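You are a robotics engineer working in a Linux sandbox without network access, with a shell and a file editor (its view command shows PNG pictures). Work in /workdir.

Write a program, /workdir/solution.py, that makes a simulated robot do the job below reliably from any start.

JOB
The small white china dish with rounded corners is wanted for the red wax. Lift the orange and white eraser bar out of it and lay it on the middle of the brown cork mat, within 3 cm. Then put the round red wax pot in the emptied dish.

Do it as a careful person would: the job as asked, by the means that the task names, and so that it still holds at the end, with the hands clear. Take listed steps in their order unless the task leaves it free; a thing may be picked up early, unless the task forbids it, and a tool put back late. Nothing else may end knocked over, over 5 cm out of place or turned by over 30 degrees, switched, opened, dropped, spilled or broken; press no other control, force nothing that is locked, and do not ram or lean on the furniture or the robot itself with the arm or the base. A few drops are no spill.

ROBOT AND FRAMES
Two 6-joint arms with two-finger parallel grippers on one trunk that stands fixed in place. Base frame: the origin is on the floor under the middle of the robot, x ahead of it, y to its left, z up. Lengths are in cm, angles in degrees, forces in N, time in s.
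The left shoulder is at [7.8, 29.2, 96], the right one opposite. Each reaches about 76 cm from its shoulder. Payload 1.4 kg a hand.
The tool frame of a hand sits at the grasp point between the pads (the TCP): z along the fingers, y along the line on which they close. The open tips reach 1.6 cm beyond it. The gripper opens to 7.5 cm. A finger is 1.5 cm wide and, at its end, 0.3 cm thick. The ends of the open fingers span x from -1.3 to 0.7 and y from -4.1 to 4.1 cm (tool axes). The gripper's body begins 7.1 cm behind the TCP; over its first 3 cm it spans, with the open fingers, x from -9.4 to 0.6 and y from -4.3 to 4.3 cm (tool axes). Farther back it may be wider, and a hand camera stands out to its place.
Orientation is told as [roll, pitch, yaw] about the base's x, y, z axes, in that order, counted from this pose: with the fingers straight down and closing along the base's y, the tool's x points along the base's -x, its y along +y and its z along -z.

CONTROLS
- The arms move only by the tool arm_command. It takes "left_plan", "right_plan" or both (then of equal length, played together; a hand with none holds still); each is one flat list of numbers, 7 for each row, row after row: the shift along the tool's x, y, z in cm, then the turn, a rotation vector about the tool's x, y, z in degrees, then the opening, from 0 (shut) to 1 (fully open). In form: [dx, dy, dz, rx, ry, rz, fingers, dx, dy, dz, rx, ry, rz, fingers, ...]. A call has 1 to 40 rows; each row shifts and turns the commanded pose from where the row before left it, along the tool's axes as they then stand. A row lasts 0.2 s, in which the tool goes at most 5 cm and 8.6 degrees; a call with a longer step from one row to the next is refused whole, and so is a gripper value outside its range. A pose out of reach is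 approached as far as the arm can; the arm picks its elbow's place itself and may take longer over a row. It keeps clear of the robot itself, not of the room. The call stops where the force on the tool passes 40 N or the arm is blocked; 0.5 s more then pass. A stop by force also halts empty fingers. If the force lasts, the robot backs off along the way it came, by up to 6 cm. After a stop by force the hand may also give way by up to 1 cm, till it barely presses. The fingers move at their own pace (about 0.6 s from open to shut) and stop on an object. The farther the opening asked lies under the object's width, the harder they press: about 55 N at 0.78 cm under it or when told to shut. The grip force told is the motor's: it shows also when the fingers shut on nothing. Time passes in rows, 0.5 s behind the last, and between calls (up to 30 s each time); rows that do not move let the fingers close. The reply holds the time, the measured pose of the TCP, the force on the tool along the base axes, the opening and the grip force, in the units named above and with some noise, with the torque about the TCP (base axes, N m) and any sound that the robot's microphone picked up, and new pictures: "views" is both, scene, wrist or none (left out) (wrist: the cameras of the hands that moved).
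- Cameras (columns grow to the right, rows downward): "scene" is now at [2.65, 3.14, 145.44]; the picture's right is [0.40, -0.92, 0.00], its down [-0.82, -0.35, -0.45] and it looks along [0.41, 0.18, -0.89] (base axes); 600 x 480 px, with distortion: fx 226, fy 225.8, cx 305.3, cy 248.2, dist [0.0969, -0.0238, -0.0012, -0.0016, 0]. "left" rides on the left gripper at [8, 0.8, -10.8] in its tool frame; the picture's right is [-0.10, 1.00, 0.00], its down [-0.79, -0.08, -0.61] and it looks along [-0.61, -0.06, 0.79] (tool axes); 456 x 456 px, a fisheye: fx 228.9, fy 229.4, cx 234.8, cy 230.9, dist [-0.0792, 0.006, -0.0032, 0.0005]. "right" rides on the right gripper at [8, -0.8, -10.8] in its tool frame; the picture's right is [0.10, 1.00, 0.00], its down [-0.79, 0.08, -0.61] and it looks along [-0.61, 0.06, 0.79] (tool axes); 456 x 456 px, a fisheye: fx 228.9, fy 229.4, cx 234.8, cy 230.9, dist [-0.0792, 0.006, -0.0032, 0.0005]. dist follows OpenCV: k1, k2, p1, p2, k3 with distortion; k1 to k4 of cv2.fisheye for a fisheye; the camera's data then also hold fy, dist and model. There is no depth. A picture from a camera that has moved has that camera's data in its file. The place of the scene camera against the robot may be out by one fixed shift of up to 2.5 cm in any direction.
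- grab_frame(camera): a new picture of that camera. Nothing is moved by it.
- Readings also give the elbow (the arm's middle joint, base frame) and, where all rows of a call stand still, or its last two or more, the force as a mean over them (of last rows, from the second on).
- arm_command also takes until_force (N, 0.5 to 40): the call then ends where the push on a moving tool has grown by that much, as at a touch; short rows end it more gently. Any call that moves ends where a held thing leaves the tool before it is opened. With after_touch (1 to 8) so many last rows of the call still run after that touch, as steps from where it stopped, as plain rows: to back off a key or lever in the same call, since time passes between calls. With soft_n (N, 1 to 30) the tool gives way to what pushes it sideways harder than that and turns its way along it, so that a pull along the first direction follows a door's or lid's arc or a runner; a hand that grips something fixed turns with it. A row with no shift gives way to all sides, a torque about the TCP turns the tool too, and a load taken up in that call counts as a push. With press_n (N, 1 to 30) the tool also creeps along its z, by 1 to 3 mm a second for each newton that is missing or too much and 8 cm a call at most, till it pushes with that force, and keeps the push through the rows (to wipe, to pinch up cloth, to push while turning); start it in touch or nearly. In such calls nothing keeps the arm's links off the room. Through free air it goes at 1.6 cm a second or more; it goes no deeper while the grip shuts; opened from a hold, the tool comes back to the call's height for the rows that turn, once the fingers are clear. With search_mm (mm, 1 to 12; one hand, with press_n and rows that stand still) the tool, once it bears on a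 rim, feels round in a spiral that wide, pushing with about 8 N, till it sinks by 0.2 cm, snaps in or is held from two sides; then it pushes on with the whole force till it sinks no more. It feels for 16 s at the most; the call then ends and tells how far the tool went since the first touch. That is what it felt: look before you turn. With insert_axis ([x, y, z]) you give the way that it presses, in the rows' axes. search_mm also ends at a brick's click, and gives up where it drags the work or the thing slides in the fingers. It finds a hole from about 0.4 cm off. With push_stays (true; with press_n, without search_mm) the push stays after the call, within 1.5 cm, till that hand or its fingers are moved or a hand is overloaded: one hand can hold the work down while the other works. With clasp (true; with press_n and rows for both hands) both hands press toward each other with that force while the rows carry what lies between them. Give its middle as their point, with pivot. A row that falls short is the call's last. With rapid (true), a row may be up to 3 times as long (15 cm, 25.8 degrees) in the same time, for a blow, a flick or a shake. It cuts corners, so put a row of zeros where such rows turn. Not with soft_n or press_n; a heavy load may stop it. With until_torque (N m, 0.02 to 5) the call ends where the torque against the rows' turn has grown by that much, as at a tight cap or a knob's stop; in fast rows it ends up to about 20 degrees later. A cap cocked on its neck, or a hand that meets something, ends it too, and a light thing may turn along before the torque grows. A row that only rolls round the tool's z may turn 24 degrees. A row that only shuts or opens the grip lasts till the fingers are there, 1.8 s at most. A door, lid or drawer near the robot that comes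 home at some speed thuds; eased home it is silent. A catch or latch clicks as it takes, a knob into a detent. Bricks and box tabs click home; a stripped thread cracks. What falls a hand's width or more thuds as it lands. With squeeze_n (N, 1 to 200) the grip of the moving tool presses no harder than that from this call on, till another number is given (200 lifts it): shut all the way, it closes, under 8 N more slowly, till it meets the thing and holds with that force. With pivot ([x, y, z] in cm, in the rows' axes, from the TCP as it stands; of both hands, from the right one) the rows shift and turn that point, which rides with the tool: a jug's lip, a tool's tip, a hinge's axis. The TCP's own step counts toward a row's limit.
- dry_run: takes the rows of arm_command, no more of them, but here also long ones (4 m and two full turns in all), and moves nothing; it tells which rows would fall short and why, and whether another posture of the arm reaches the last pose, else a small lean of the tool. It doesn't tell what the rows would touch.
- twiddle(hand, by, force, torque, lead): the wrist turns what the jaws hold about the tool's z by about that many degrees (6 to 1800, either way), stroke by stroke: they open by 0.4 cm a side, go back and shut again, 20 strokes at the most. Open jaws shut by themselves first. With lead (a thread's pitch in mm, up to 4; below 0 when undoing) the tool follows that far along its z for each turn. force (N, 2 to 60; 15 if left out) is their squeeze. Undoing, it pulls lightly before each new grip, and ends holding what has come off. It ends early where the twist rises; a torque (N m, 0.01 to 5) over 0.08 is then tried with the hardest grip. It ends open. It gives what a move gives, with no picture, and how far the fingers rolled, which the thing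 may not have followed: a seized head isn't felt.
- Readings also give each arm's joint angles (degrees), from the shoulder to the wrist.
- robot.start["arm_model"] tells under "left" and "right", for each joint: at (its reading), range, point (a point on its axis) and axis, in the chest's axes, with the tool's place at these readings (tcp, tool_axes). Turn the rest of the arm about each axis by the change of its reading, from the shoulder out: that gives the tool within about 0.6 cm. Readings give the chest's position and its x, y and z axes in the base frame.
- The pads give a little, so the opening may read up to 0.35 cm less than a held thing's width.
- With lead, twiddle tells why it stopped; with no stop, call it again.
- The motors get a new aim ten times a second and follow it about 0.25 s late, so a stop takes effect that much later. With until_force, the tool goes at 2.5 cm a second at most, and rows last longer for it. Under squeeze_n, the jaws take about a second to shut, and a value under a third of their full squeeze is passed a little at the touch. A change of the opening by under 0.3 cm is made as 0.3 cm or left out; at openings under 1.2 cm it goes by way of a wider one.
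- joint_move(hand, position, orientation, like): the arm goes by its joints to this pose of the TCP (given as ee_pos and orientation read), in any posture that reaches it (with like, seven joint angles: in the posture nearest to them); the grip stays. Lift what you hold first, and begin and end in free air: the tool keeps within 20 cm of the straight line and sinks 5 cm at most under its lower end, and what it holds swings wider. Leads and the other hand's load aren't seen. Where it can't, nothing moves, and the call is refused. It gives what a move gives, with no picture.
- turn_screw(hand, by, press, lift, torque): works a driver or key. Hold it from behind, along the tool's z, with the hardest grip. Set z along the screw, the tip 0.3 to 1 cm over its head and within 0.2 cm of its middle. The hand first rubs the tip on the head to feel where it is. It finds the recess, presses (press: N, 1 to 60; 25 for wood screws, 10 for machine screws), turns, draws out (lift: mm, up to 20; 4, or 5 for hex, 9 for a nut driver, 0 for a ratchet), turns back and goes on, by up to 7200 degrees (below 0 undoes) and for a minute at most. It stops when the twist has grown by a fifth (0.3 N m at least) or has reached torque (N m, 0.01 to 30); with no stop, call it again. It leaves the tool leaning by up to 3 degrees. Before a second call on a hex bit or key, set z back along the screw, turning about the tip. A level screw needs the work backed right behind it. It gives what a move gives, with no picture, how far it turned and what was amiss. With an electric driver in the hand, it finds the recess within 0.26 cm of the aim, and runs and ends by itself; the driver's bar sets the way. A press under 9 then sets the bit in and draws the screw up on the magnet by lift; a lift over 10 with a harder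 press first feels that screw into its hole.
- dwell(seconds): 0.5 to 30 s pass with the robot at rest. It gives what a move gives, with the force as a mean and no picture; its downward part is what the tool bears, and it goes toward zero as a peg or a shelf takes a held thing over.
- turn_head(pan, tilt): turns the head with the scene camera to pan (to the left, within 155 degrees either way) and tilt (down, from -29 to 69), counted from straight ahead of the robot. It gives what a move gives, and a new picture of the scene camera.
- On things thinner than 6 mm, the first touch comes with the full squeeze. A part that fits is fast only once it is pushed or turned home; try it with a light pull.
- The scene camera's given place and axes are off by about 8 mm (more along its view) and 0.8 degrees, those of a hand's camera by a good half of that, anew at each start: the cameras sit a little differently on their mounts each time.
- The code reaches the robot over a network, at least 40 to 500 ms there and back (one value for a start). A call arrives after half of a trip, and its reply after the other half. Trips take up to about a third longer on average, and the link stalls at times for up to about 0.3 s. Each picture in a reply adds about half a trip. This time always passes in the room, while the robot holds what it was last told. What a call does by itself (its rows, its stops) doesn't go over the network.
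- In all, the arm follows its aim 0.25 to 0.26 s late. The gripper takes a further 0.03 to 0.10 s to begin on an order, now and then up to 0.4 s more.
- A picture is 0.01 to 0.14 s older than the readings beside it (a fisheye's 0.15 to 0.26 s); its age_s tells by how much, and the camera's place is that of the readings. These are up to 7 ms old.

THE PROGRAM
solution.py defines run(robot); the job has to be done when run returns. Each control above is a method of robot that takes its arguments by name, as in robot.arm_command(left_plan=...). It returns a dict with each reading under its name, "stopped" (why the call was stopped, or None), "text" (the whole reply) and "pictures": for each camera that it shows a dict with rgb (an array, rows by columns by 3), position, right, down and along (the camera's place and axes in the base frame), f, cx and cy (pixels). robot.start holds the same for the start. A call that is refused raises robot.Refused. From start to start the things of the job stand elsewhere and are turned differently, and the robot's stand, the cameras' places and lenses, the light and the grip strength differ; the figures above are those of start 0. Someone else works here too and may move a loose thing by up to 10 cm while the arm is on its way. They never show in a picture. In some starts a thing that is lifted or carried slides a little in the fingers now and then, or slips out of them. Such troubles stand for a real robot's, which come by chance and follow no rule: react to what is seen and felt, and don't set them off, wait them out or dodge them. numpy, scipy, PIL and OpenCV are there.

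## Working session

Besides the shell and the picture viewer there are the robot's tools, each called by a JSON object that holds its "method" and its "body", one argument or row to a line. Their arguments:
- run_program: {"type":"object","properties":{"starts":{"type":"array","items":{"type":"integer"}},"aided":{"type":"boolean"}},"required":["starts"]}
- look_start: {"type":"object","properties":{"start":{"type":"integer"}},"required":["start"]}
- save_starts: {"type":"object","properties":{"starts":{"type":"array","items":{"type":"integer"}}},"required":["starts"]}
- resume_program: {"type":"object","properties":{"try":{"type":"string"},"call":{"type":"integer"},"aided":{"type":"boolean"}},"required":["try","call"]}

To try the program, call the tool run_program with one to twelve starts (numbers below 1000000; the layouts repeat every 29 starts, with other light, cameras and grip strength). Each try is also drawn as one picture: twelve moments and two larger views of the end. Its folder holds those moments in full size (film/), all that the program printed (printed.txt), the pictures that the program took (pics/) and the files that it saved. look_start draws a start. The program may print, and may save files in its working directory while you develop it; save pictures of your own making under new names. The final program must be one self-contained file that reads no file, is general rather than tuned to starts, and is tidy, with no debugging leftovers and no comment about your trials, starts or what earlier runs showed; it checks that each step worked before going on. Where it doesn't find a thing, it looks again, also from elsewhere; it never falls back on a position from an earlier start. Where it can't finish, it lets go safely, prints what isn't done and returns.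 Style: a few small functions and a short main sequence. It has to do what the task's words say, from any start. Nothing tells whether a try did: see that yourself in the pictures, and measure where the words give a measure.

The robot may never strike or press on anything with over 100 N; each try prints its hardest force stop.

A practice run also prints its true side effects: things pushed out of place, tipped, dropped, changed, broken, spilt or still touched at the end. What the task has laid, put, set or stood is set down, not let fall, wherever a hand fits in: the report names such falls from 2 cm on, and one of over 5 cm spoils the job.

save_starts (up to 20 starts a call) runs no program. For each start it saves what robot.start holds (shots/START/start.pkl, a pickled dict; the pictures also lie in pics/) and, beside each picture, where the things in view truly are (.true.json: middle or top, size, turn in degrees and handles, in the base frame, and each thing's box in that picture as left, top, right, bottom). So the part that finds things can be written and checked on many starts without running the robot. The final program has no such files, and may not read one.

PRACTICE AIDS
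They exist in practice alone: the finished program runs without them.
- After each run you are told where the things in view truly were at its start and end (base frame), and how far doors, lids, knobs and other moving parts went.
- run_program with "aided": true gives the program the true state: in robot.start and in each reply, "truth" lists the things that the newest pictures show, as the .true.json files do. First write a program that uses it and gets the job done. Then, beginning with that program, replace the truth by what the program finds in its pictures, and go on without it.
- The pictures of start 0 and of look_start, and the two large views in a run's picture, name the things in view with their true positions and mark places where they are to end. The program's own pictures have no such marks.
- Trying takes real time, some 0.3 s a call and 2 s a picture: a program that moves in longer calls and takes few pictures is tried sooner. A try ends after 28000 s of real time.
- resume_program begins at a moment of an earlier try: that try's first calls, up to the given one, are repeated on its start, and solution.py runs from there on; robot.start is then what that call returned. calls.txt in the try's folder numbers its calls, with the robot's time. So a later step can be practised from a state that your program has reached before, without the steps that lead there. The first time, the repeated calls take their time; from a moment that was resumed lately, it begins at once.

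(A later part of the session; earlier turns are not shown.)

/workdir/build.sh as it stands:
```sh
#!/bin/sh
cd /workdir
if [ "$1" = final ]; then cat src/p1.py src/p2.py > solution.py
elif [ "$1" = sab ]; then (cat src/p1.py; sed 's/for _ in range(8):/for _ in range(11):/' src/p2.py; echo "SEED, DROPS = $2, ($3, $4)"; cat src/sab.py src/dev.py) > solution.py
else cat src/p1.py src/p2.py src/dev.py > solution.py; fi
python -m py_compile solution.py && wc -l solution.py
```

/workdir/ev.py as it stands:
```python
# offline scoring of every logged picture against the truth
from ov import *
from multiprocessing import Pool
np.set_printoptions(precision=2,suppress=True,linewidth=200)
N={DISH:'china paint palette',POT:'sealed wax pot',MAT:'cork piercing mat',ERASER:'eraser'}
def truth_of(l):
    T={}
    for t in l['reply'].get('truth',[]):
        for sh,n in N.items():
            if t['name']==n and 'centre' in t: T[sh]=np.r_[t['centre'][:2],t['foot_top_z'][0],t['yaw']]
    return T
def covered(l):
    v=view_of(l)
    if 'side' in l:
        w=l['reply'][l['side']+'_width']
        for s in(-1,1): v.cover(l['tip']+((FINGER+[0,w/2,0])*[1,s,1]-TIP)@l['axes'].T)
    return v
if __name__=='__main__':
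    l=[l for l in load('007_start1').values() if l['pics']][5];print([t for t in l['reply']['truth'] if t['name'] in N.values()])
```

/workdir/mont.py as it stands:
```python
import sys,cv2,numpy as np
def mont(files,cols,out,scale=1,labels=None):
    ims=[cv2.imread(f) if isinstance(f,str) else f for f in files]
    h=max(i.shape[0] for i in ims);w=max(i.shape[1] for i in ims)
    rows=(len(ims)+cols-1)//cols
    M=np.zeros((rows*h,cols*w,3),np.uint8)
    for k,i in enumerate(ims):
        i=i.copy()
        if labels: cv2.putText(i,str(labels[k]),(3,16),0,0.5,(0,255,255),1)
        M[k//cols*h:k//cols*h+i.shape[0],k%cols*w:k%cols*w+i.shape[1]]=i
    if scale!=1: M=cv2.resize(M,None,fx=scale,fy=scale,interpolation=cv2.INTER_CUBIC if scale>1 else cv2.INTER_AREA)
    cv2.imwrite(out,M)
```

```bash
cd /workdir && cat src/p2.py
```

```text
# ---------------------------------------------------------------- the hands

DOWN = np.diag([-1.0, 1.0, -1.0])
TIP = np.array([0.0, 0.0, 1.5])
APEX = np.array([0.62, 0.0, 1.48])
FINGER = np.array([[0.65, 0, 1.55], [0.65, 0.25, 1.55], [-2, 0, -0.3], [0.65, 0, -7], [0.65, 2.5, -6.3]])
FINGER_END = np.array([[x, 0.2 - 0.15 * z, z] for z in (0, -1, -2) for x in np.linspace(0.7, -0.8 + 0.7 * z, 4)])
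WRIST = np.array([-4.3, 0.0, -24.1])
FULL_OPENING, SQUEEZE = 7.5, 22
EASY_REACH, FULL_REACH = 46.0, 51.0
LEANS = range(10, 47, 2)
EMPTY_HEIGHT, LOAD_HEIGHT = 7.5, 3.3


def tool_axes(yaw, lean):
    """The tool's axes with the fingers leaning from straight down toward the heading yaw."""
    return frame(yaw, -lean) @ DOWN


class Hand:
    """An arm with its gripper and camera. It is steered by its tip, the point between the fingertips.
    mount is how far the camera sits off its told place, error how far the hand is off its readings
    (as in View), and load the thing in the fingers."""

    def __init__(self, robot, side):
        self.robot, self.side, self.reading = robot, side, robot.start
        outward = 1 if side == "left" else -1
        self.shoulder, self.rest = np.array([6.0, 30.0 * outward, 96.0]), np.array([28.0, 39.0 * outward, 96.5])
        self.mount, self.error, self.opening = np.zeros(3), np.zeros(3), FULL_OPENING
        self.load = self.load_place = self.load_axes = None

    def read(self, name):
        return np.array(self.reading[f"{self.side}_{name}"])

    @property
    def read_axes(self):
        return frame(*self.read("orientation")[::-1]) @ DOWN

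    @property
    def axes(self):
        return turn([*self.error[1:], 0]) @ self.read_axes

    @property
    def tip(self):
        return self.read("ee_pos") + self.error[0] * UP + self.axes @ TIP

    @property
    def apex(self):
        return self.tip + self.axes @ (APEX - TIP)

    @property
    def load_pose(self):
        angles = Rotation.from_matrix(self.axes @ self.load_axes).as_euler("ZYX", degrees=True)
        return np.r_[self.tip + self.axes @ self.load_place, angles]

    @property
    def lowest(self):
        """The height of the fingers' ends or, if it hangs lower, of the load."""
        return min([self.apex[2], *(self.load.body(self.load_pose)[:, 2] if self.load else [])])

    def hold(self, shape, pose):
        self.load = shape
        self.load_place, self.load_axes = (pose[:3] - self.tip) @ self.axes, self.axes.T @ frame(*pose[3:])

    def holds(self):
        return self.load is not None and 0.45 < self.read("width") / self.load.size[1] < 1.2

    def bearing(self, point):
        return np.degrees(np.arctan2(point[1] - self.shoulder[1], point[0] - self.shoulder[0]))

    def strain(self, tip, yaw, lean):
        """How awkward the pose is for the arm; infinite where it is out of reach."""
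        wrist = tip + tool_axes(yaw, lean) @ (WRIST - TIP)
        stretch = np.hypot(apart(wrist, self.shoulder) - 2, wrist[2] - self.shoulder[2])
        twist = abs(wrap(yaw - self.bearing(wrist)))
        if stretch > FULL_REACH or twist > 100:
            return np.inf
        return lean + max(0, lean - 30) + 4 * max(0, lean - 40) + 12 * max(0, stretch - EASY_REACH) + 0.15 * twist

    def play(self, rows, views="none", **options):
        plan = [float(number) for row in rows for number in (*row, self.opening / FULL_OPENING)]
        self.reading = self.robot.arm_command(**{f"{self.side}_plan": plan}, views=views, **options)
        return self.reading["stopped"]

    def move(self, tip, axes=None, step=3.0):
        """Go straight toward the pose, step cm a row. Tells why the move was stopped, if it was."""
        axes = self.axes if axes is None else axes
        shift = tip - self.tip - (axes - self.axes) @ TIP
        spin = Rotation.from_matrix(self.axes.T @ axes).as_rotvec(degrees=True)
        count = min(40, 1 + int(max(np.linalg.norm(shift) / step, np.linalg.norm(spin) / 7)))
        return self.play([np.r_[shift @ self.read_axes @ turn(spin * k / count), spin] / count for k in range(count)])

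    def go(self, tip, axes=None):
        stopped = self.move(tip, axes, 1.5 if self.load else 3.0)
        if stopped:
            raise Setback(f"the {self.side} hand was stopped: {stopped}")

    def rise(self):
        """Go straight up to the height for travel. Joint friction draws a rising hand toward the shoulder
        and leaves it short, so it is led a little outward and then corrected."""
        start = self.tip
        height = DESK + (LOAD_HEIGHT if self.load else EMPTY_HEIGHT)
        if self.lowest < height - 0.3:
            self.go(start + 0.4 * heading(self.bearing(start)) + 1.6 * UP)
        for _ in range(3):
            if self.lowest < height - 0.3:
                self.go(np.r_[start[:2], self.tip[2] + height - self.lowest])

    def sink(self, tip):
        """Ease down to the point, or till the soft arm meets something. Corrections toward or away from
        the shoulder are kept small, because larger ones reverse a joint and let the hand drop."""
        outward, spare = heading(self.bearing(tip)), self.tip[2] - tip[2] + 2.0
        while self.tip[2] > tip[2] + 0.12 and spare > 0:
            height = self.tip[2] - tip[2]
            drop = min(height, max(0.8, height / 2))
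            aside = (tip - self.tip) * [1, 1, 0]
            aside += (np.clip(aside @ outward, -drop / 4, drop / 4) - aside @ outward) * outward
            if self.move(self.tip + aside - drop * UP, step=0.8):
                return
            spare -= max(drop, 0.4)

    def travel(self, point, axes=None):
        """Go to over the point, clear of the things on the desk."""
        self.rise()
        self.go(np.r_[point[:2], min(self.tip[2], DESK + EMPTY_HEIGHT + 1)], axes)

    def park(self):
        if not self.load and np.linalg.norm(self.tip - self.rest) > 4:
            self.rise()
            self.go(self.rest, DOWN)

    def grip(self, opening):
        self.opening = opening
        self.play(np.zeros((3, 6)), squeeze_n=SQUEEZE)

    def release(self):
        self.grip(min(self.read("width") + 0.9, FULL_OPENING))
        self.load = None
        self.rise()

    def let_go(self):
        """Set down where the hand is whatever it still holds."""
        if self.holds():
            self.sink(self.tip - (self.lowest - DESK) * UP)
        if self.load:
            self.release()

    def look(self):
        """A view from the hand, without what its fingers and its load hide. It also measures how far the
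        load has sagged or tipped in the fingers."""
        self.play(np.zeros((1, 6)), views="wrist")
        view = View(self.reading["pictures"][self.side], self.read("ee_pos"), self.read_axes @ self.mount,
                    self.error, spread=(0.7, 2.2, 2.2))
        for side in (-1, 1):
            view.cover(self.tip + ((FINGER + [0, self.read("width") / 2, 0]) * [1, side, 1] - TIP) @ self.axes.T)
        if self.holds():
            seen = fit(view, self.load, self.load_pose, HELD)
            if seen.score > 0.5:
                self.error = view.error = seen.error
                self.hold(self.load, np.where([0, 0, 1, 0, 1, 1], seen.pose, self.load_pose))
            view.cover(self.load.body(self.load_pose))
        return view

    def gauge(self, view):
        """Correct the camera's mount by where it sees the fingertips. Tells whether the mount was right already."""
        apex, span = self.apex, self.axes[:, 1] * (self.read("width") + 0.36)
        pixels = [fingertip(view, apex + side * span / 2) for side in (-1, 1)]
        if any(pixel is None for pixel in pixels):
            return False
        rays = view.rays(pixels)
        depths = np.linalg.lstsq(np.c_[-rays[0], rays[1]], span, rcond=None)[0]
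        change = (apex - view.camera()[0] - depths @ rays / 2) @ self.axes
        if np.linalg.norm(self.mount + change) > 3.5 or np.linalg.norm(depths * [-1, 1] @ rays - span) > 0.3:
            return False
        settled = np.linalg.norm(change) < 0.2
        self.mount += change / 2 if settled else change
        return settled


# ---------------------------------------------------------------- the desk

HEAD_POSES = [(0, 56), (-15, 50), (15, 62), (-30, 60), (20, 45)]
FLOORS = {DISH: 0.4, MAT: 0.6}


class Lost(Setback):
    """A thing is not in sight."""


class Desk:
    """The hands, and where the things were last seen."""

    def __init__(self, robot):
        self.robot, self.poses, self.head_poses = robot, {}, cycle(HEAD_POSES)
        self.hands = [Hand(robot, "right"), Hand(robot, "left")]

    def make_way(self, hand=None):
        for other in self.hands:
            if other is not hand:
                other.park()

    def resting(self, shape, pose):
        """The pose, laid level on what is under it."""
        floors = [z for base, z in FLOORS.items() if shape not in FLOORS and base in self.poses
                  and base.outside(self.poses[base], pose[:3]) < 0]
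        return np.r_[pose[:2], DESK + max(floors, default=0), pose[3], 0, 0]

    def fits(self, view, shape, pose):
        """The fits from a rough pose: of the thing lying level and, close to the dish, propped on its rim."""
        level = fit(view, shape, self.resting(shape, pose))
        yield level
        if level.score < 0.85 and shape not in FLOORS and DISH in self.poses:
            if DISH.outside(self.poses[DISH], pose[:3]) < 5:
                ray = view.camera()[0] - pose[:3]
                raised = fit(view, shape, pose + np.r_[ray * (DESK + 1.3 - pose[2]) / ray[2], 0, 0, 0], PROPPED)
                if propped(raised.pose):
                    yield raised

    def find(self, view, shape, last=None):
        """Note the thing's pose if the view shows it, and tell whether it does. It takes a clearly better
        match to find it propped or, if its last pose is given, elsewhere."""
        def merit(one):
            moved = last is not None and not shape.agree(one.pose, last, 5, 20)
            return one.score - 0.2 * moved - 0.08 * propped(one.pose)

        guesses = candidates(view, shape) + ([] if last is None else [last])
        best = max((one for pose in guesses for one in self.fits(view, shape, pose)), key=merit, default=None)
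        if best is None or merit(best) < 0.55:
            return False
        view.error, view.certainty = best.error, best.certainty
        self.poses[shape] = best.pose
        return True

    def sight(self, hand, *wanted):
        """Find the things with the hand's camera. The dish and the mat, if near, steady the measurement."""
        view = hand.look()
        for shape in (DISH, MAT, ERASER, POT):
            if shape in wanted or (shape in FLOORS and apart(self.poses[shape], hand.tip) < 10):
                if not self.find(view, shape, self.poses[shape]) and shape in wanted:
                    raise Lost(f"the {shape.name} is not in sight")
        hand.error = view.error

    def views(self):
        """Views of the whole work area: from the head, and then from each free hand in turn."""
        self.make_way()
        for pan, tilt in islice(self.head_poses, len(HEAD_POSES)):
            yield View(self.robot.turn_head(pan=pan, tilt=tilt)["pictures"]["scene"])
        if not any(hand.load for hand in self.hands):
            for hand in self.hands:
                self.make_way(hand)
                for yaw in np.array([0, -25, -50]) * np.sign(hand.shoulder[1]):
                    hand.go(np.r_[(hand.shoulder + 48 * heading(yaw))[:2], DESK + 14], tool_axes(yaw, 20))
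                    yield hand.look()

    def survey(self, *shapes):
        for view in self.views():
            shapes = [shape for shape in shapes if not self.find(view, shape)]
            if not shapes:
                return
        raise Lost("cannot find the " + " or the ".join(shape.name for shape in shapes))

    def search(self, hand, shape):
        """Find a thing again: from where the hand is, from farther back, and then from everywhere."""
        for back in (0, 5, 6):
            hand.travel(hand.tip - back * heading(hand.bearing(hand.tip)))
            try:
                return self.sight(hand, shape)
            except Lost:
                continue
        self.survey(shape)


# ---------------------------------------------------------------- the job

Task = namedtuple("Task", "thing base opening words")
Grasp = namedtuple("Grasp", "cost hand yaw put_yaw lean offset")

TASKS = [Task(ERASER, MAT, 3.4, "the eraser is not on the middle of the cork mat"),
         Task(POT, DISH, 6.2, "the wax pot is not in the dish")]


def calibrate(desk, hand):
    """Hold the fingertips in front of the light mat till the hand's camera measures them twice alike."""
    desk.make_way(hand)
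    hand.opening = 3.8
    yaw = hand.bearing(desk.poses[MAT])
    lean = min(LEANS, key=lambda lean: hand.strain(desk.poses[MAT][:3] - 7 * heading(yaw) + 6 * UP, yaw, lean))
    axes = tool_axes(yaw, lean)
    line_of_sight = axes @ [-7.4, 0, 12.3]
    for height in (5.5, 5, 4.5, 4, 3.5):
        tip = desk.poses[MAT][:3] + FLOORS[MAT] * UP + line_of_sight * height / line_of_sight[2]
        if apart(tip, hand.tip) > 2:
            hand.travel(tip, axes)
        hand.sink(tip)
        view = hand.look()
        if hand.gauge(view):
            return
        desk.find(view, MAT, desk.poses[MAT])
        hand.error = view.error


def grip_point(thing, pose, yaw, lean, offset):
    """Where the tip goes to take the thing: with the fingers' ends a little above its underside."""
    return np.r_[thing.middle(pose)[:2], pose[2] + 0.28 + 0.7 * np.sin(np.radians(lean))] + frame(yaw) @ offset


def clearance(desk, tips, axes, opening):
    """For each place of the tip, the least gap between the open fingers and the wall of the dish.
    It is negative where a finger would meet the wall or come down beyond it."""
    edges = np.vstack([(FINGER_END + [0, opening / 2, 0]) * [1, side, 1] for side in (-1, 1)])
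    points = tips[:, None] + edges @ axes.T
    sides = np.sign(DISH.outside(desk.poses[DISH], tips[:, None]) + 0.15)
    beside = sides * (DISH.outside(desk.poses[DISH], points) + 0.15) - 0.15
    return np.maximum(beside, points[..., 2] - DESK - DISH.size[2]).min(axis=1)


def best_grip(desk, task, yaw, lean):
    """How awkward it is to take the thing that way round, and by what offset from its middle it is least so."""
    pose, axes = desk.poses[task.thing], tool_axes(yaw, lean)
    along, aside = (task.thing.size[0] - task.thing.size[1]) / 3, (task.opening - task.thing.size[1]) / 3
    offsets = np.array(list(product([0, -along, along], [0, -aside, aside], [0, 0.4, 0.8] if propped(pose) else [0])))
    tips = grip_point(task.thing, pose, yaw, lean, np.zeros(3)) + offsets @ frame(yaw).T
    gaps = clearance(desk, tips, axes, task.opening)
    costs = 100 * (1 - gaps).clip(0) + 200 * (0.25 - gaps).clip(0) + np.abs(offsets) @ [20, 110, 100]
    askew = abs(frame(*pose[3:])[:, 2] @ axes[:, 1])
    return costs.min() + 400 * askew, offsets[costs.argmin()]


def plan(desk, task):
    """The easiest way to take the thing that also lets it be set down on its base. The eraser is taken
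    across its width; in the dish there is room for the fingers only along the dish's length."""
    pose, base = desk.poses[task.thing], desk.poses[task.base]
    yaws = range(-120, 121, 10) if task.thing.round else pose[3] + np.array([0, 180])
    put_yaws = base[3] + np.array([90, 270] if task.base is DISH else [0, 90, 180, 270])
    grasps = []
    for hand, lean in product(desk.hands, LEANS):
        put_strain, put_yaw = min((hand.strain(base[:3] + 2 * UP, yaw, lean), yaw) for yaw in put_yaws)
        for yaw in yaws:
            strain = put_strain + hand.strain(pose[:3] + 2 * UP, yaw, lean)
            if strain < np.inf:
                cost, offset = best_grip(desk, task, yaw, lean)
                grasps.append(Grasp(strain + cost, hand, yaw, put_yaw, lean, offset))
    if not grasps:
        raise Setback(f"the {task.thing.name} is out of reach")
    return min(grasps, key=lambda grasp: grasp.cost)


def steer(hand, aim, heights):
    """Bring the tip down to the goal that aim() sights anew at each height, and tell how far off it ends.
    The last stretch is begun only from right over the goal."""
    lead = np.zeros(3)
    goal, axes = aim()
    for slack in (0.3, 0.35, 0.45, 0.6):
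        hand.travel(goal + lead, axes)
        goal, axes = aim()
        for height in heights:
            if apart(goal, hand.tip) < 1.8:
                hand.sink(goal + height * UP)
                goal, axes = aim()
        if apart(goal, hand.tip) < slack:
            hand.sink(goal)
            return hand.tip - goal
        if apart(goal, hand.tip) < 1.2:
            lead += (goal - hand.tip) / 2
    raise Setback("the hand does not settle over its goal")


def hover(desk, task, grasp):
    desk.make_way(grasp.hand)
    grasp.hand.rise()
    grasp.hand.opening = task.opening
    grasp.hand.travel(desk.poses[task.thing], tool_axes(grasp.yaw, grasp.lean))


def pick(desk, task, grasp):
    hand, thing, planned = grasp.hand, task.thing, desk.poses[task.thing]

    def aim():
        desk.sight(hand, thing)
        pose = desk.poses[thing]
        if apart(pose, planned) > 2.5:
            raise Setback(f"the {thing.name} has moved")
        yaw = grasp.yaw + (0 if thing.round else wrap(pose[3] - grasp.yaw, 180))
        return grip_point(thing, pose, yaw, grasp.lean, grasp.offset), tool_axes(yaw, grasp.lean)

    miss = steer(hand, aim, (4.5, 2.3))
    if np.hypot(*miss[:2]) > 0.8 or miss[2] > 0.35:
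        raise Setback(f"the fingers did not get round the {thing.name}")
    hand.grip(0)
    hand.hold(thing, desk.poses[thing])
    hand.load_place[1] -= (thing.middle(desk.poses[thing]) - hand.tip) @ hand.axes[:, 1]
    if not hand.holds():
        raise Setback(f"the fingers did not take the {thing.name}")


def put(desk, task, grasp):
    hand, thing, base = grasp.hand, task.thing, task.base

    def aim():
        if not hand.holds():
            raise Setback(f"the {thing.name} has slipped out of the fingers")
        try:
            desk.sight(hand, base)
        except Lost:
            desk.search(hand, base)
        pose, middle = desk.poses[base], thing.middle(hand.load_pose)
        shift = np.r_[pose[:2] - middle[:2], pose[2] + FLOORS[base] - hand.lowest]
        return hand.tip + shift, tool_axes(grasp.put_yaw + wrap(pose[3] - grasp.put_yaw, 90), grasp.lean)

    hand.travel(desk.poses[base], tool_axes(grasp.put_yaw, grasp.lean))
    if steer(hand, aim, (2.2,))[2] > 0.7:
        raise Setback(f"the {thing.name} does not go down on the {base.name}")
    desk.poses[thing] = desk.resting(thing, hand.load_pose)
    hand.release()
    desk.sight(hand, base, thing)


def recover(desk, task, grasp):
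    """Set down what the hand still holds, clear of the dish's rim, and find the thing again."""
    if grasp.hand.load:
        grasp.hand.grip(0)
    if grasp.hand.holds() and task.base is DISH:
        grasp.hand.travel(desk.poses[task.thing], tool_axes(grasp.yaw, grasp.lean))
    grasp.hand.let_go()
    desk.search(grasp.hand, task.thing)


def in_place(desk, task):
    pose, base = desk.poses.get(task.thing), desk.poses.get(task.base)
    if pose is None or base is None or propped(pose):
        return False
    return apart(pose, base) < 2 and task.base.outside(base, pose[:3]) < -2.2


def carry_out(desk, task):
    """Look at the thing from close by, and move it to its base till it is seen to lie there."""
    grasp = None
    for _ in range(8):
        try:
            if grasp:
                recover(desk, task, grasp)
            grasp = rough = plan(desk, task)
            hover(desk, task, grasp)
            desk.sight(grasp.hand, task.thing)
            if not in_place(desk, task):
                grasp = plan(desk, task)
                if grasp.hand is not rough.hand:
                    hover(desk, task, grasp)
                pick(desk, task, grasp)
                put(desk, task, grasp)
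            if in_place(desk, task):
                return
        except Setback as why:
            print(f"Trying again: {why}.")
    raise Setback(f"no try with the {task.thing.name} worked")


def withdraw(robot, hand):
    try:
        hand.let_go()
        hand.park()
    except (Setback, robot.Refused) as why:
        print(f"The {hand.side} hand is not drawn back: {why}.")


def run(robot):
    desk = Desk(robot)
    try:
        desk.survey(DISH, MAT, ERASER, POT)
        for hand in desk.hands:
            calibrate(desk, hand)
        for task in TASKS:
            carry_out(desk, task)
        desk.survey(DISH, MAT, ERASER, POT)
        for task in TASKS:
            if not in_place(desk, task):
                carry_out(desk, task)
    except (Setback, robot.Refused) as why:
        print(f"Stopped: {why}.", *(f"Not done: {task.words}." for task in TASKS if not in_place(desk, task)))
    for hand in desk.hands:
        withdraw(robot, hand)
```

```bash
cd /workdir && cat src/dev.py; cat src/sab.py; cat summ.py; ls runs | tail -30
```

```text
# ======================================================================= practice logging
import pickle as _pickle, time as _time, traceback as _tb, sys as _sys
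_LOG = []; _TXT = []
def _note(*a):
    _TXT.append(" ".join(str(x) for x in a))
def _f(x): return "[" + " ".join("%.2f" % v if i < 3 else "%.0f" % v for i, v in enumerate(x)) + "]"
def _stack():
    fr = _sys._getframe(2); names = []
    while fr and fr.f_code.co_name != "run":
        names.append(fr.f_code.co_name); fr = fr.f_back
    return ">".join(n for n in names[::-1] if n not in ("play", "_play", "move", "_move", "call", "carry_out", "go", "<listcomp>", "<genexpr>"))
class _Proxy:
    def __init__(s, r): s._r = r; s.start = r.start; s.Refused = r.Refused; s.n = 0
    def __getattr__(s, name):
        def call(**k):
            r = getattr(s._r, name)(**k); s.n += 1
            _LOG.append(dict(n=s.n, name=name, args=k, where=_stack(), reply={a: b for a, b in r.items() if a != "pictures"},
                             pics={c: dict(p, rgb=cv2.imencode(".png", p["rgb"])[1]) for c, p in r["pictures"].items()}))
            if name != "arm_command": _note(s.n, name, k)
            return r
        return call
_play0, _move0, _fit0 = Hand.play, Hand.move, fit
_goal = [None]
def _move(self, tip, *a, **k):
    _goal[0] = np.array(tip); return _move0(self, tip, *a, **k)
def _play(self, rows, **k):
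    out = _play0(self, rows, **k); g = _goal[0]; _goal[0] = None
    _LOG[-1].update(side=self.side, tip=self.tip, axes=self.axes, mount=self.mount.copy(), error=self.error.copy(), load=(self.load.name, self.load_pose) if self.load else None)
    ax = self.axes
    _note(self.robot.n, "t%.1f" % self.reading["time"], self.side[0], _LOG[-1]["where"], "tip", _f(self.tip),
          "miss " + _f(self.tip - g) if g is not None else "", "yaw %.0f lean %.0f" % (np.degrees(np.arctan2(-ax[0, 1], ax[1, 1])), np.degrees(np.arccos(-ax[2, 2]))),
          "w", self.read("width"), "g", self.read("gripper_force"), "F", self.read("force"), "STOP " + str(out) if out else "")
    return out
_fits = []
def fit(view, shape, pose, *a, **k):
    f = _fit0(view, shape, pose, *a, **k); _fits.append(f)
    if _sys._getframe(1).f_code.co_name not in ("find", "fits", "<listcomp>", "<genexpr>"):
        _note("      fit", shape.name, "%.2f" % f.score, _f(f.pose), _f(f.error)); _LOG[-1].setdefault("fits", []).append((shape.name, tuple(f)))
    return f
_find0 = Desk.find
def _find(self, view, shape, *a, **k):
    _fits.clear(); ok = _find0(self, view, shape, *a, **k)
    F = sorted(_fits, key=lambda f: -f.score - 9 * (ok and f.pose is self.poses[shape]))
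    if F:
        other = max([g.score for g in F if apart(g.pose, F[0].pose) > 1.5] + [0])
        _note("      find", shape.name, "ok" if ok else "NO", "%.2f/%.2f" % (F[0].score, other), _f(F[0].pose), _f(F[0].error), "n", len(F))
        _LOG[-1].setdefault("fits", []).append((shape.name, tuple(F[0])))
    else: _note("      find", shape.name, "NO candidates")
    return ok
_plan0 = plan
def plan(desk, task):
    g = _plan0(desk, task); _note("      plan", g.hand.side, "cost %.0f yaw %.0f put %.0f lean %d" % (g.cost, g.yaw, g.put_yaw, g.lean), _f(g.offset)); return g
_gauge0 = Hand.gauge
def _gauge(self, view):
    ok = _gauge0(self, view); _note("      mount" if ok else "      gauge", _f(self.mount)); return ok
_init0 = Setback.__init__
def _init(self, *a):
    _init0(self, *a); _note("   SETBACK", *a)
Hand.play, Hand.move, Desk.find, Hand.gauge, Setback.__init__ = _play, _move, _find, _gauge, _init
_run0 = run
def run(robot):
    t0 = _time.process_time()
    try:
        _run0(_Proxy(robot))
    except Exception:
        _note(_tb.format_exc()); print(_tb.format_exc()[-600:])
    _note("cpu %.1f" % (_time.process_time() - t0))
    open("log.txt", "w").write("\n".join(_TXT) + "\n"); _pickle.dump(_LOG, open("log.pkl", "wb"))

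# ======================================================================= practice only: drop things near the rim
_put0 = put; _left = {}; _rng = [None]
def put(desk, task, grasp):
    hand = grasp.hand
    if _rng[0] is None: _rng[0] = np.random.default_rng(int(abs(hand.robot.start["left_ee_pos"][0] * 1e4 + hand.robot.start["right_ee_pos"][1] * 1e2)) + SEED)
    _left.setdefault(task.thing, DROPS[task.thing is POT])
    if _left[task.thing] > 0:
        _left[task.thing] -= 1; r = _rng[0]; dish = desk.poses[DISH]
        if task.thing is POT:
            d = heading(r.uniform(-110, 30)); k = 0
            while DISH.outside(dish, dish[:3] + k * d) < 0: k += 0.1
            point, yaw = dish[:3] + (k + r.uniform(-1.9, 0.9)) * d, grasp.put_yaw
        else:
            k = r.uniform(0.7, 4.5); point = dish[:3] + k * heading(104 + r.uniform(-35, 35)); yaw = -45 + wrap(grasp.put_yaw + 45) * k / 17 + r.uniform(-15, 15)
        hand.travel(point, tool_axes(yaw, grasp.lean))
        hand.grip(hand.read("width") + 0.5); hand.play(np.zeros((2, 6))); hand.load = None
        raise Setback("DROPPED")
    return _put0(desk, task, grasp)
import sys,pickle,glob,re,numpy as np
np.set_printoptions(precision=2,suppress=True,linewidth=200)
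for d in sorted(glob.glob(f'runs/{sys.argv[1]}_start*'),key=lambda d:int(d.split('start')[1])):
    T=open(d+'/log.txt').read().splitlines()
    print(d[5:],'calls',sum(l[:1].isdigit() for l in T),T[-1],'|',' '.join(l.split('mount')[1] for l in T if ' mount ' in l))
    last=''
    for l in T:
        if l[:1].isdigit(): last=l
        if 'SETBACK' in l or 'Traceback' in l: print('    ',last.split(' tip')[0][:70],'::',l.strip()[:170])
007_start3
007_start4
007_start5
007_start6
007_start7
007_start9
008_start12
008_start13
008_start14
008_start15
008_start6
008_start7
009_start12
009_start15
009_start16
009_start17
009_start18
009_start19
009_start20
009_start21
009_start22
009_start23
009_start24
009_start7
010_start19
010_start20
010_start25
010_start26
010_start27
010_start28
```

```bash
cd /workdir && python summ.py 010; cat trk.py; cat ov.py
```

```text
010_start19 calls 223 cpu 17.4 |  [0.67 -0.29 -1.02]  [-0.60 -0.38 0.45]
     58 t72.0 r put :: SETBACK DROPPED
     62 t75.0 r recover>search>sight>look :: SETBACK the eraser is not in sight
     98 t111.0 r put :: SETBACK DROPPED
     103 t114.8 r recover>search>sight>look :: SETBACK the eraser is not in sight
     105 t116.8 r recover>search>sight>look :: SETBACK the eraser is not in sight
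     107 t118.8 r recover>search>sight>look :: SETBACK the eraser is not in sight
     133 t154.4 r put :: SETBACK DROPPED
     215 t249.6 r put :: SETBACK DROPPED
010_start20 calls 308 cpu 24.6 |  [1.58 -0.51 -0.92]  [0.37 0.27 -0.58]
     65 t91.9 l put :: SETBACK DROPPED
     93 t128.9 l put :: SETBACK DROPPED
     120 t164.7 l put :: SETBACK DROPPED
     189 t263.7 r put :: SETBACK DROPPED
     193 t267.9 r recover>search>sight>look :: SETBACK the wax pot is not in sight
     195 t270.8 r recover>search>sight>look :: SETBACK the wax pot is not in sight
     197 t273.6 r recover>search>sight>look :: SETBACK the wax pot is not in sight
     222 t316.2 r put :: SETBACK DROPPED
     227 t321.4 r recover>search>sight>look :: SETBACK the wax pot is not in sight
     229 t324.1 r recover>search>sight>look :: SETBACK the wax pot is not in sight
     231 t326.8 r recover>search>sight>look :: SETBACK the wax pot is not in sight
     235 t337.1 r sight>look :: SETBACK the wax pot is not in sight
     237 t339.8 r recover>search>sight>look :: SETBACK the wax pot is not in sight
     239 t342.7 r recover>search>sight>look :: SETBACK the wax pot is not in sight
     242 t346.7 r recover>search>sight>look :: SETBACK the wax pot is not in sight
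     246 t357.5 r sight>look :: SETBACK the wax pot is not in sight
     248 t360.0 r recover>search>sight>look :: SETBACK the wax pot is not in sight
     250 t362.9 r recover>search>sight>look :: SETBACK the wax pot is not in sight
     253 t366.8 r recover>search>sight>look :: SETBACK the wax pot is not in sight
     257 t377.9 r sight>look :: SETBACK the wax pot is not in sight
     259 t380.3 r recover>search>sight>look :: SETBACK the wax pot is not in sight
     263 t388.1 r sight>look :: SETBACK the wax pot is not in sight
     265 t390.5 r recover>search>sight>look :: SETBACK the wax pot is not in sight
     267 t393.2 r recover>search>sight>look :: SETBACK the wax pot is not in sight
     270 t397.2 r recover>search>sight>look :: SETBACK the wax pot is not in sight
     274 t408.1 r sight>look :: SETBACK the wax pot is not in sight
     276 t410.6 r recover>search>sight>look :: SETBACK the wax pot is not in sight
     280 t418.8 r sight>look :: SETBACK the wax pot is not in sight
     282 t421.3 r recover>search>sight>look :: SETBACK the wax pot is not in sight
     284 t424.1 r recover>search>sight>look :: SETBACK the wax pot is not in sight
     286 t426.8 r recover>search>sight>look :: SETBACK the wax pot is not in sight
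     291 t438.7 r sight>look :: SETBACK the wax pot is not in sight
     293 t441.2 r recover>search>sight>look :: SETBACK the wax pot is not in sight
     295 t443.9 r recover>search>sight>look :: SETBACK the wax pot is not in sight
     297 t446.7 r recover>search>sight>look :: SETBACK the wax pot is not in sight
     301 t457.3 r sight>look :: SETBACK the wax pot is not in sight
     303 t459.8 r recover>search>sight>look :: SETBACK the wax pot is not in sight
     307 t467.8 r sight>look :: SETBACK the wax pot is not in sight
     307 t467.8 r sight>look :: SETBACK no try with the wax pot worked
010_start25 calls 280 cpu 21.9 |  [-0.08 0.95 0.97]  [0.26 0.37 -0.02]
     56 t76.4 r put :: SETBACK DROPPED
     82 t105.5 r put :: SETBACK DROPPED
     111 t138.7 r put :: SETBACK DROPPED
     177 t218.6 r put :: SETBACK DROPPED
     181 t222.1 r recover>search>sight>look :: SETBACK the wax pot is not in sight
     183 t224.6 r recover>search>sight>look :: SETBACK the wax pot is not in sight
     185 t227.1 r recover>search>sight>look :: SETBACK the wax pot is not in sight
     189 t235.3 r sight>look :: SETBACK the wax pot is not in sight
     191 t237.3 r recover>search>sight>look :: SETBACK the wax pot is not in sight
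     193 t239.5 r recover>search>sight>look :: SETBACK the wax pot is not in sight
     195 t241.7 r recover>search>sight>look :: SETBACK the wax pot is not in sight
     199 t250.2 r sight>look :: SETBACK the wax pot is not in sight
     201 t252.3 r recover>search>sight>look :: SETBACK the wax pot is not in sight
     203 t254.5 r recover>search>sight>look :: SETBACK the wax pot is not in sight
     205 t257.0 r recover>search>sight>look :: SETBACK the wax pot is not in sight
     209 t265.7 r sight>look :: SETBACK the wax pot is not in sight
     211 t267.9 r recover>search>sight>look :: SETBACK the wax pot is not in sight
     213 t270.1 r recover>search>sight>look :: SETBACK the wax pot is not in sight
     215 t272.7 r recover>search>sight>look :: SETBACK the wax pot is not in sight
     219 t281.8 r sight>look :: SETBACK the wax pot is not in sight
     221 t283.9 r recover>search>sight>look :: SETBACK the wax pot is not in sight
     223 t286.1 r recover>search>sight>look :: SETBACK the wax pot is not in sight
     225 t288.6 r recover>search>sight>look :: SETBACK the wax pot is not in sight
     229 t297.1 r sight>look :: SETBACK the wax pot is not in sight
     231 t299.1 r recover>search>sight>look :: SETBACK the wax pot is not in sight
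     233 t301.4 r recover>search>sight>look :: SETBACK the wax pot is not in sight
     235 t303.6 r recover>search>sight>look :: SETBACK the wax pot is not in sight
     239 t312.0 r sight>look :: SETBACK the wax pot is not in sight
     241 t314.2 r recover>search>sight>look :: SETBACK the wax pot is not in sight
     243 t316.4 r recover>search>sight>look :: SETBACK the wax pot is not in sight
     245 t318.7 r recover>search>sight>look :: SETBACK the wax pot is not in sight
     249 t327.4 r sight>look :: SETBACK the wax pot is not in sight
     251 t329.4 r recover>search>sight>look :: SETBACK the wax pot is not in sight
     253 t331.6 r recover>search>sight>look :: SETBACK the wax pot is not in sight
     255 t334.2 r recover>search>sight>look :: SETBACK the wax pot is not in sight
     259 t342.9 r sight>look :: SETBACK the wax pot is not in sight
     261 t344.9 r recover>search>sight>look :: SETBACK the wax pot is not in sight
     263 t347.1 r recover>search>sight>look :: SETBACK the wax pot is not in sight
     265 t349.6 r recover>search>sight>look :: SETBACK the wax pot is not in sight
     269 t358.3 r sight>look :: SETBACK the wax pot is not in sight
     271 t360.3 r recover>search>sight>look :: SETBACK the wax pot is not in sight
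     273 t362.6 r recover>search>sight>look :: SETBACK the wax pot is not in sight
     275 t365.2 r recover>search>sight>look :: SETBACK the wax pot is not in sight
     279 t373.6 r sight>look :: SETBACK the wax pot is not in sight
     279 t373.6 r sight>look :: SETBACK no try with the wax pot worked
010_start26 calls 315 cpu 29.7 |  [0.05 0.44 0.18]  [0.19 0.09 -0.09]
     48 t64.4 l put :: SETBACK DROPPED
     77 t98.5 l put :: SETBACK DROPPED
     102 t127.6 l put :: SETBACK DROPPED
     167 t207.4 r put :: SETBACK DROPPED
     172 t212.2 r recover>search>sight>look :: SETBACK the wax pot is not in sight
     174 t214.5 r recover>search>sight>look :: SETBACK the wax pot is not in sight
     176 t217.0 r recover>search>sight>look :: SETBACK the wax pot is not in sight
     189 t236.7 r pick>steer>aim>sight>look :: SETBACK the wax pot is not in sight
     194 t241.3 r recover>search>sight>look :: SETBACK the wax pot is not in sight
     196 t243.5 r recover>search>sight>look :: SETBACK the wax pot is not in sight
     198 t246.1 r recover>search>sight>look :: SETBACK the wax pot is not in sight
     211 t267.3 r pick>steer>aim>sight>look :: SETBACK the wax pot is not in sight
     227 t284.9 r pick>steer>aim>sight>look :: SETBACK the wax pot is not in sight
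     235 t293.9 r pick>steer>aim>sight>look :: SETBACK the wax pot is not in sight
     247 t307.9 r pick>steer>aim>sight>look :: SETBACK the wax pot is not in sight
     252 t312.6 r recover>search>sight>look :: SETBACK the wax pot is not in sight
     264 t326.7 r pick>steer>aim>sight>look :: SETBACK the wax pot is not in sight
     270 t332.5 r recover>search>sight>look :: SETBACK the wax pot is not in sight
     282 t346.8 r pick>steer>aim>sight>look :: SETBACK the wax pot is not in sight
     289 t354.2 r sight>look :: SETBACK the wax pot is not in sight
     293 t358.9 r sight>look :: SETBACK the wax pot is not in sight
     295 t361.0 r recover>search>sight>look :: SETBACK the wax pot is not in sight
     297 t363.4 r recover>search>sight>look :: SETBACK the wax pot is not in sight
     299 t365.7 r recover>search>sight>look :: SETBACK the wax pot is not in sight
     311 t385.6 r pick>steer>aim>sight>look :: SETBACK the wax pot is not in sight
     311 t385.6 r pick>steer>aim>sight>look :: SETBACK no try with the wax pot worked
010_start27 calls 281 cpu 28.3 |  [-0.17 0.13 0.21]  [-0.33 0.34 0.66]
     51 t61.4 l put :: SETBACK DROPPED
     75 t85.9 l put :: SETBACK DROPPED
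     103 t114.3 l put :: SETBACK DROPPED
     106 t116.6 l recover>search>sight>look :: SETBACK the eraser is not in sight
     171 t192.8 r put :: SETBACK DROPPED
     176 t196.9 r recover>search>sight>look :: SETBACK the wax pot is not in sight
     178 t199.0 r recover>search>sight>look :: SETBACK the wax pot is not in sight
     180 t201.3 r recover>search>sight>look :: SETBACK the wax pot is not in sight
     184 t210.9 r sight>look :: SETBACK the wax pot is not in sight
     186 t212.8 r recover>search>sight>look :: SETBACK the wax pot is not in sight
     188 t214.9 r recover>search>sight>look :: SETBACK the wax pot is not in sight
     191 t217.9 r recover>search>sight>look :: SETBACK the wax pot is not in sight
     195 t227.4 r sight>look :: SETBACK the wax pot is not in sight
     197 t229.4 r recover>search>sight>look :: SETBACK the wax pot is not in sight
     199 t231.4 r recover>search>sight>look :: SETBACK the wax pot is not in sight
     202 t234.4 r recover>search>sight>look :: SETBACK the wax pot is not in sight
     207 t246.0 r sight>look :: SETBACK the wax pot is not in sight
     209 t247.8 r recover>search>sight>look :: SETBACK the wax pot is not in sight
     211 t249.8 r recover>search>sight>look :: SETBACK the wax pot is not in sight
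     213 t251.8 r recover>search>sight>look :: SETBACK the wax pot is not in sight
     217 t261.1 r sight>look :: SETBACK the wax pot is not in sight
     219 t262.9 r recover>search>sight>look :: SETBACK the wax pot is not in sight
     221 t265.0 r recover>search>sight>look :: SETBACK the wax pot is not in sight
     224 t268.0 r recover>search>sight>look :: SETBACK the wax pot is not in sight
     228 t277.6 r sight>look :: SETBACK the wax pot is not in sight
     230 t279.5 r recover>search>sight>look :: SETBACK the wax pot is not in sight
     232 t281.6 r recover>search>sight>look :: SETBACK the wax pot is not in sight
     234 t283.8 r recover>search>sight>look :: SETBACK the wax pot is not in sight
     238 t293.3 r sight>look :: SETBACK the wax pot is not in sight
     240 t295.2 r recover>search>sight>look :: SETBACK the wax pot is not in sight
     242 t297.3 r recover>search>sight>look :: SETBACK the wax pot is not in sight
     244 t299.7 r recover>search>sight>look :: SETBACK the wax pot is not in sight
     248 t309.5 r sight>look :: SETBACK the wax pot is not in sight
     250 t311.5 r recover>search>sight>look :: SETBACK the wax pot is not in sight
     252 t313.6 r recover>search>sight>look :: SETBACK the wax pot is not in sight
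     255 t316.7 r recover>search>sight>look :: SETBACK the wax pot is not in sight
     259 t326.3 r sight>look :: SETBACK the wax pot is not in sight
     261 t328.2 r recover>search>sight>look :: SETBACK the wax pot is not in sight
     263 t330.3 r recover>search>sight>look :: SETBACK the wax pot is not in sight
     265 t332.6 r recover>search>sight>look :: SETBACK the wax pot is not in sight
     269 t341.9 r sight>look :: SETBACK the wax pot is not in sight
     271 t343.8 r recover>search>sight>look :: SETBACK the wax pot is not in sight
     273 t345.8 r recover>search>sight>look :: SETBACK the wax pot is not in sight
     276 t348.7 r recover>search>sight>look :: SETBACK the wax pot is not in sight
     280 t357.7 r sight>look :: SETBACK the wax pot is not in sight
     280 t357.7 r sight>look :: SETBACK no try with the wax pot worked
010_start28 calls 203 cpu 14.9 |  [-0.21 0.01 -0.14]  [0.28 0.08 -0.17]
     51 t61.6 l put :: SETBACK DROPPED
     79 t89.7 l put :: SETBACK DROPPED
     105 t115.4 l put :: SETBACK DROPPED
     170 t185.8 r put :: SETBACK DROPPED
     192 t211.5 r put>travel>rise :: SETBACK the right hand was stopped: stopped in row 2 (right hand): the held thing left the tool; the commanded pose is now the measured one
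# truth of the job's things whenever it changes
from ev import *
for run in sys.argv[1:]:
    last={}
    for n,l in load(run).items():
        for t in l['reply'].get('truth',[]):
            if t['name'] in N.values() and 'centre' in t:
                cur=np.r_[t['centre'],t['yaw']/10]
                if t['name'] not in last or np.abs(cur-last[t['name']]).max()>0.25:
                    if t['name'] in last: print(n,l['where'][:28],t['name'][-8:],t['centre'],t['yaw'],t['foot_top_z'],{k:v for k,v in t.items() if 'tilt' in k or 'tip' in k})
                    last[t['name']]=cur
import sys,pickle,numpy as np,cv2,glob
sys.path.insert(0,'src')
exec(open('src/p1.py').read()+open('src/p2.py').read())
from mont import mont
SH={s.name:s for s in (MAT,DISH,POT,ERASER)}
def load(run): return {l['n']:l for l in pickle.load(open(f'runs/{run}/log.pkl','rb'))}
def view_of(l,spread=(0.7,2.2,2.2)):
    c,p=next(iter(l['pics'].items()));p=dict(p,rgb=cv2.imdecode(p['rgb'],1))
    if c=='scene': return View(p)
    r=l['reply'];R=Rotation.from_euler('xyz',r[c+'_orientation'],degrees=True).as_matrix()@DOWN
    return View(p,np.array(r[c+'_ee_pos']),R@l['mount'],l['error'],spread)
def overlay(v,fits,size=400,half=None,centre=None):
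    pts=[];
    for name,f in fits:
        sh=SH[name];pose=f[1];err=f[2]
        P,Nn=sh.placed(pose);facing=((v.camera(err)[0]-P)*Nn).sum(1)>0;used=np.where(facing,sh.near,sh.far)>=FAINT
        found,across,clear=v.edges(P[used],Nn[used],sh.colours[used],err,1.75);px=v.project(P[used],err)
        ok=clear*(np.abs(((px-found)*across).sum(1))<1);pts.append((px,ok))
    if centre is None: centre=pts[-1][0].mean(0)
    half=half or max(30,np.ptp(pts[-1][0],axis=0).max()*0.9);S=size/2/half
    M=np.array([[S,0,-(centre[0]-half)*S],[0,S,-(centre[1]-half)*S]])
    im=cv2.warpAffine(v.rgb[...,::-1],M,(size,size),flags=cv2.INTER_CUBIC)
    for px,ok in pts:
        for q,o in zip(px@M[:,:2].T+M[:,2],ok): cv2.circle(im,(int(q[0]*16),int(q[1]*16)),24,(0,255,0) if o>.7 else (0,255,255) if o>0.2 else (255,0,255),-1,cv2.LINE_AA,4)
    return im
if __name__=='__main__':
    ims=[];lab=[];full='-f' in sys.argv
    for a in [a for a in sys.argv[1:] if a!='-f']:
        run,ns=a.split(':');L=load(run)
        for n in ns.split(','):
            l=L[int(n)];v=view_of(l);F=l.get('fits',[])
            ims.append(overlay(v,F,456,228,(228,228)) if full or not F else overlay(v,F));lab.append(f"{run[4:]}:{n} "+' '.join('%.2f'%f[0] for _,f in F))
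    mont(ims,min(4,len(ims)),'v/o.png',labels=lab)
```

```bash
cd /workdir && python ov.py -f 010_start25:177,181,183,185,189 010_start27:176,184 010_start26:172,174,186,189 010_start20:227 2>&1 | tail -3; python trk.py 010_start25 | tail -8;  python trk.py 010_start26 | tail -5;  python trk.py 010_start27 | tail -5; python trk.py 010_start20 | tail -8; grep -n "find wax" runs/010_start25/log.txt | tail -50 | head -20
```

```text
    c,p=next(iter(l['pics'].items()));p=dict(p,rgb=cv2.imdecode(p['rgb'],1))
        ~~~~^^^^^^^^^^^^^^^^^^^^^^^^^
StopIteration
147 put>put>steer>sink eraser [40.6, 8.3, 78.4] 45.0 [77.0, 79.9] {'tilt': 17}
148 put>put>steer>sink eraser [40.6, 8.2, 78.1] 45.0 [76.6, 79.5] {'tilt': 17}
149 put>put>release>grip eraser [40.5, 8.1, 77.2] 45.0 [76.6, 77.8] {'tilt': 0}
172 put>travel>rise  wax pot [61.5, -12.4, 77.3] 115.0 [76.4, 78.2] {'tilt': 1}
173 put>travel>rise  wax pot [61.4, -12.4, 78.6] 115.0 [77.6, 79.6] {'tilt': 2}
174 put>travel>rise  wax pot [61.7, -12.3, 80.5] 115.0 [79.5, 81.4] {'tilt': 2}
175 put>travel  wax pot [46.0, -13.3, 81.3] 140.0 [80.3, 82.2] {'tilt': 1}
176 put>grip  wax pot [47.2, -14.7, 78.1] -168.0 [75.7, 80.6] {'tilt': 86}
163 put>travel>rise  wax pot [44.3, -16.2, 77.6] -44.0 [76.6, 78.5] {'tilt': 1}
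164 put>travel>rise  wax pot [44.3, -16.2, 79.9] -44.0 [78.9, 80.9] {'tilt': 2}
165 put>travel  wax pot [50.1, -1.2, 80.3] -23.0 [79.4, 81.2] {'tilt': 1}
166 put>grip  wax pot [54.0, 2.6, 76.9] -66.0 [76.0, 77.7] {'tilt': 180}
184 pick>steer>sink  wax pot [48.0, 4.8, 76.9] -67.0 [76.0, 77.7] {'tilt': 180}
166 put>travel>rise  wax pot [53.0, -11.7, 77.5] -123.0 [76.5, 78.4] {'tilt': 1}
167 put>travel>rise  wax pot [53.2, -11.7, 79.5] -123.0 [78.5, 80.5] {'tilt': 2}
168 put>travel>rise  wax pot [53.5, -11.5, 80.3] -123.0 [79.4, 81.3] {'tilt': 2}
169 put>travel  wax pot [52.3, -5.4, 80.5] -71.0 [79.6, 81.4] {'tilt': 1}
170 put>grip  wax pot [52.8, -4.3, 78.1] -62.0 [75.2, 80.9] {'tilt': 54}
187 put>travel  wax pot [50.1, -8.2, 80.7] 159.0 [79.8, 81.7] {'tilt': 1}
188 put>grip  wax pot [49.7, -7.2, 78.2] 167.0 [75.8, 80.7] {'tilt': 37}
191 recover>search>travel>rise  wax pot [49.4, -6.9, 78.1] 165.0 [75.9, 80.3] {'tilt': 31}
217 put>travel>rise  wax pot [49.5, -6.8, 79.5] 165.0 [77.3, 81.7] {'tilt': 30}
218 put>travel>rise  wax pot [49.2, -7.2, 80.3] 165.0 [78.0, 82.5] {'tilt': 30}
219 put>travel>rise  wax pot [49.9, -6.8, 82.1] 165.0 [79.8, 84.3] {'tilt': 30}
220 put>travel  wax pot [50.1, -8.0, 81.4] -102.0 [79.3, 83.5] {'tilt': 28}
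221 put>grip  wax pot [48.3, -3.6, 78.5] 96.0 [75.8, 81.2] {'tilt': 86}
266:      find wax pot NO 0.29/0.22 [47.09 -14.41 77.11 40 4 19] [0.47 0.93 -2.06] n 5
271:      find wax pot NO 0.39/0.25 [49.54 -13.40 77.24 37 22 -5] [0.49 0.74 -2.02] n 9
275:      find wax pot NO 0.18/0.18 [46.86 -14.87 77.27 37 3 -1] [0.57 2.04 -2.30] n 5
279:      find wax pot ok 0.65/0.51 [47.61 -13.61 77.25 20 7 36] [0.48 -0.03 -0.04] n 4
284:      find wax pot NO 0.37/0.00 [47.14 -14.66 77.40 32 8 22] [0.10 0.18 -3.22] n 8
289:      find wax pot NO 0.38/0.00 [47.05 -14.96 77.12 41 10 22] [0.13 -0.05 -3.13] n 10
294:      find wax pot NO 0.46/0.00 [47.17 -14.51 77.21 41 -2 15] [-0.05 1.15 -3.13] n 10
298:      find wax pot NO 0.48/0.16 [47.58 -14.31 77.30 48 -20 7] [0.50 1.80 -2.11] n 10
302:      find wax pot ok 0.66/0.00 [46.46 -13.58 77.28 23 6 33] [0.21 -0.02 -0.02] n 4
307:      find wax pot NO 0.46/0.05 [47.01 -14.80 77.10 43 11 22] [0.07 1.12 -2.82] n 8
312:      find wax pot NO 0.47/0.00 [46.97 -14.80 77.17 43 11 23] [0.08 0.94 -2.64] n 10
317:      find wax pot NO 0.43/0.15 [47.38 -14.74 77.15 44 -1 11] [0.08 0.47 -3.29] n 10
321:      find wax pot NO 0.46/0.00 [47.01 -14.08 77.42 10 -10 19] [0.27 1.72 -1.67] n 8
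325:      find wax pot ok 0.64/0.44 [47.96 -13.60 77.24 26 7 34] [0.57 -0.02 -0.06] n 4
330:      find wax pot NO 0.50/0.00 [47.01 -14.61 77.30 38 6 24] [0.04 0.72 -2.84] n 6
335:      find wax pot NO 0.44/0.00 [47.07 -14.83 77.22 42 8 22] [0.10 0.54 -3.10] n 8
340:      find wax pot NO 0.43/0.34 [46.99 -14.57 77.68 47 -12 12] [0.13 -0.18 -2.76] n 10
344:      find wax pot NO 0.39/0.00 [47.50 -14.35 77.35 15 -15 19] [0.41 1.74 -1.91] n 10
348:      find wax pot ok 0.69/0.00 [46.87 -13.97 77.26 26 6 32] [0.33 -0.02 -0.03] n 4
353:      find wax pot NO 0.41/0.00 [47.04 -14.66 77.23 43 3 22] [0.09 0.93 -2.78] n 8
```

```bash
cd /workdir && for d in runs/009_* runs/010_*; do echo -n "$(basename $d): "; grep -cE "^      (gauge|mount)" $d/log.txt; done | tr '\n' ' '; ./build.sh
```

```text
009_start12: 6 009_start15: 4 009_start16: 4 009_start17: 3 009_start18: 4 009_start19: 4 009_start20: 8 009_start21: 4 009_start22: 5 009_start23: 4 009_start24: 5 009_start7: 5 010_start19: 4 010_start20: 5 010_start25: 4 010_start26: 4 010_start27: 5 010_start28: 5 842 solution.py
```

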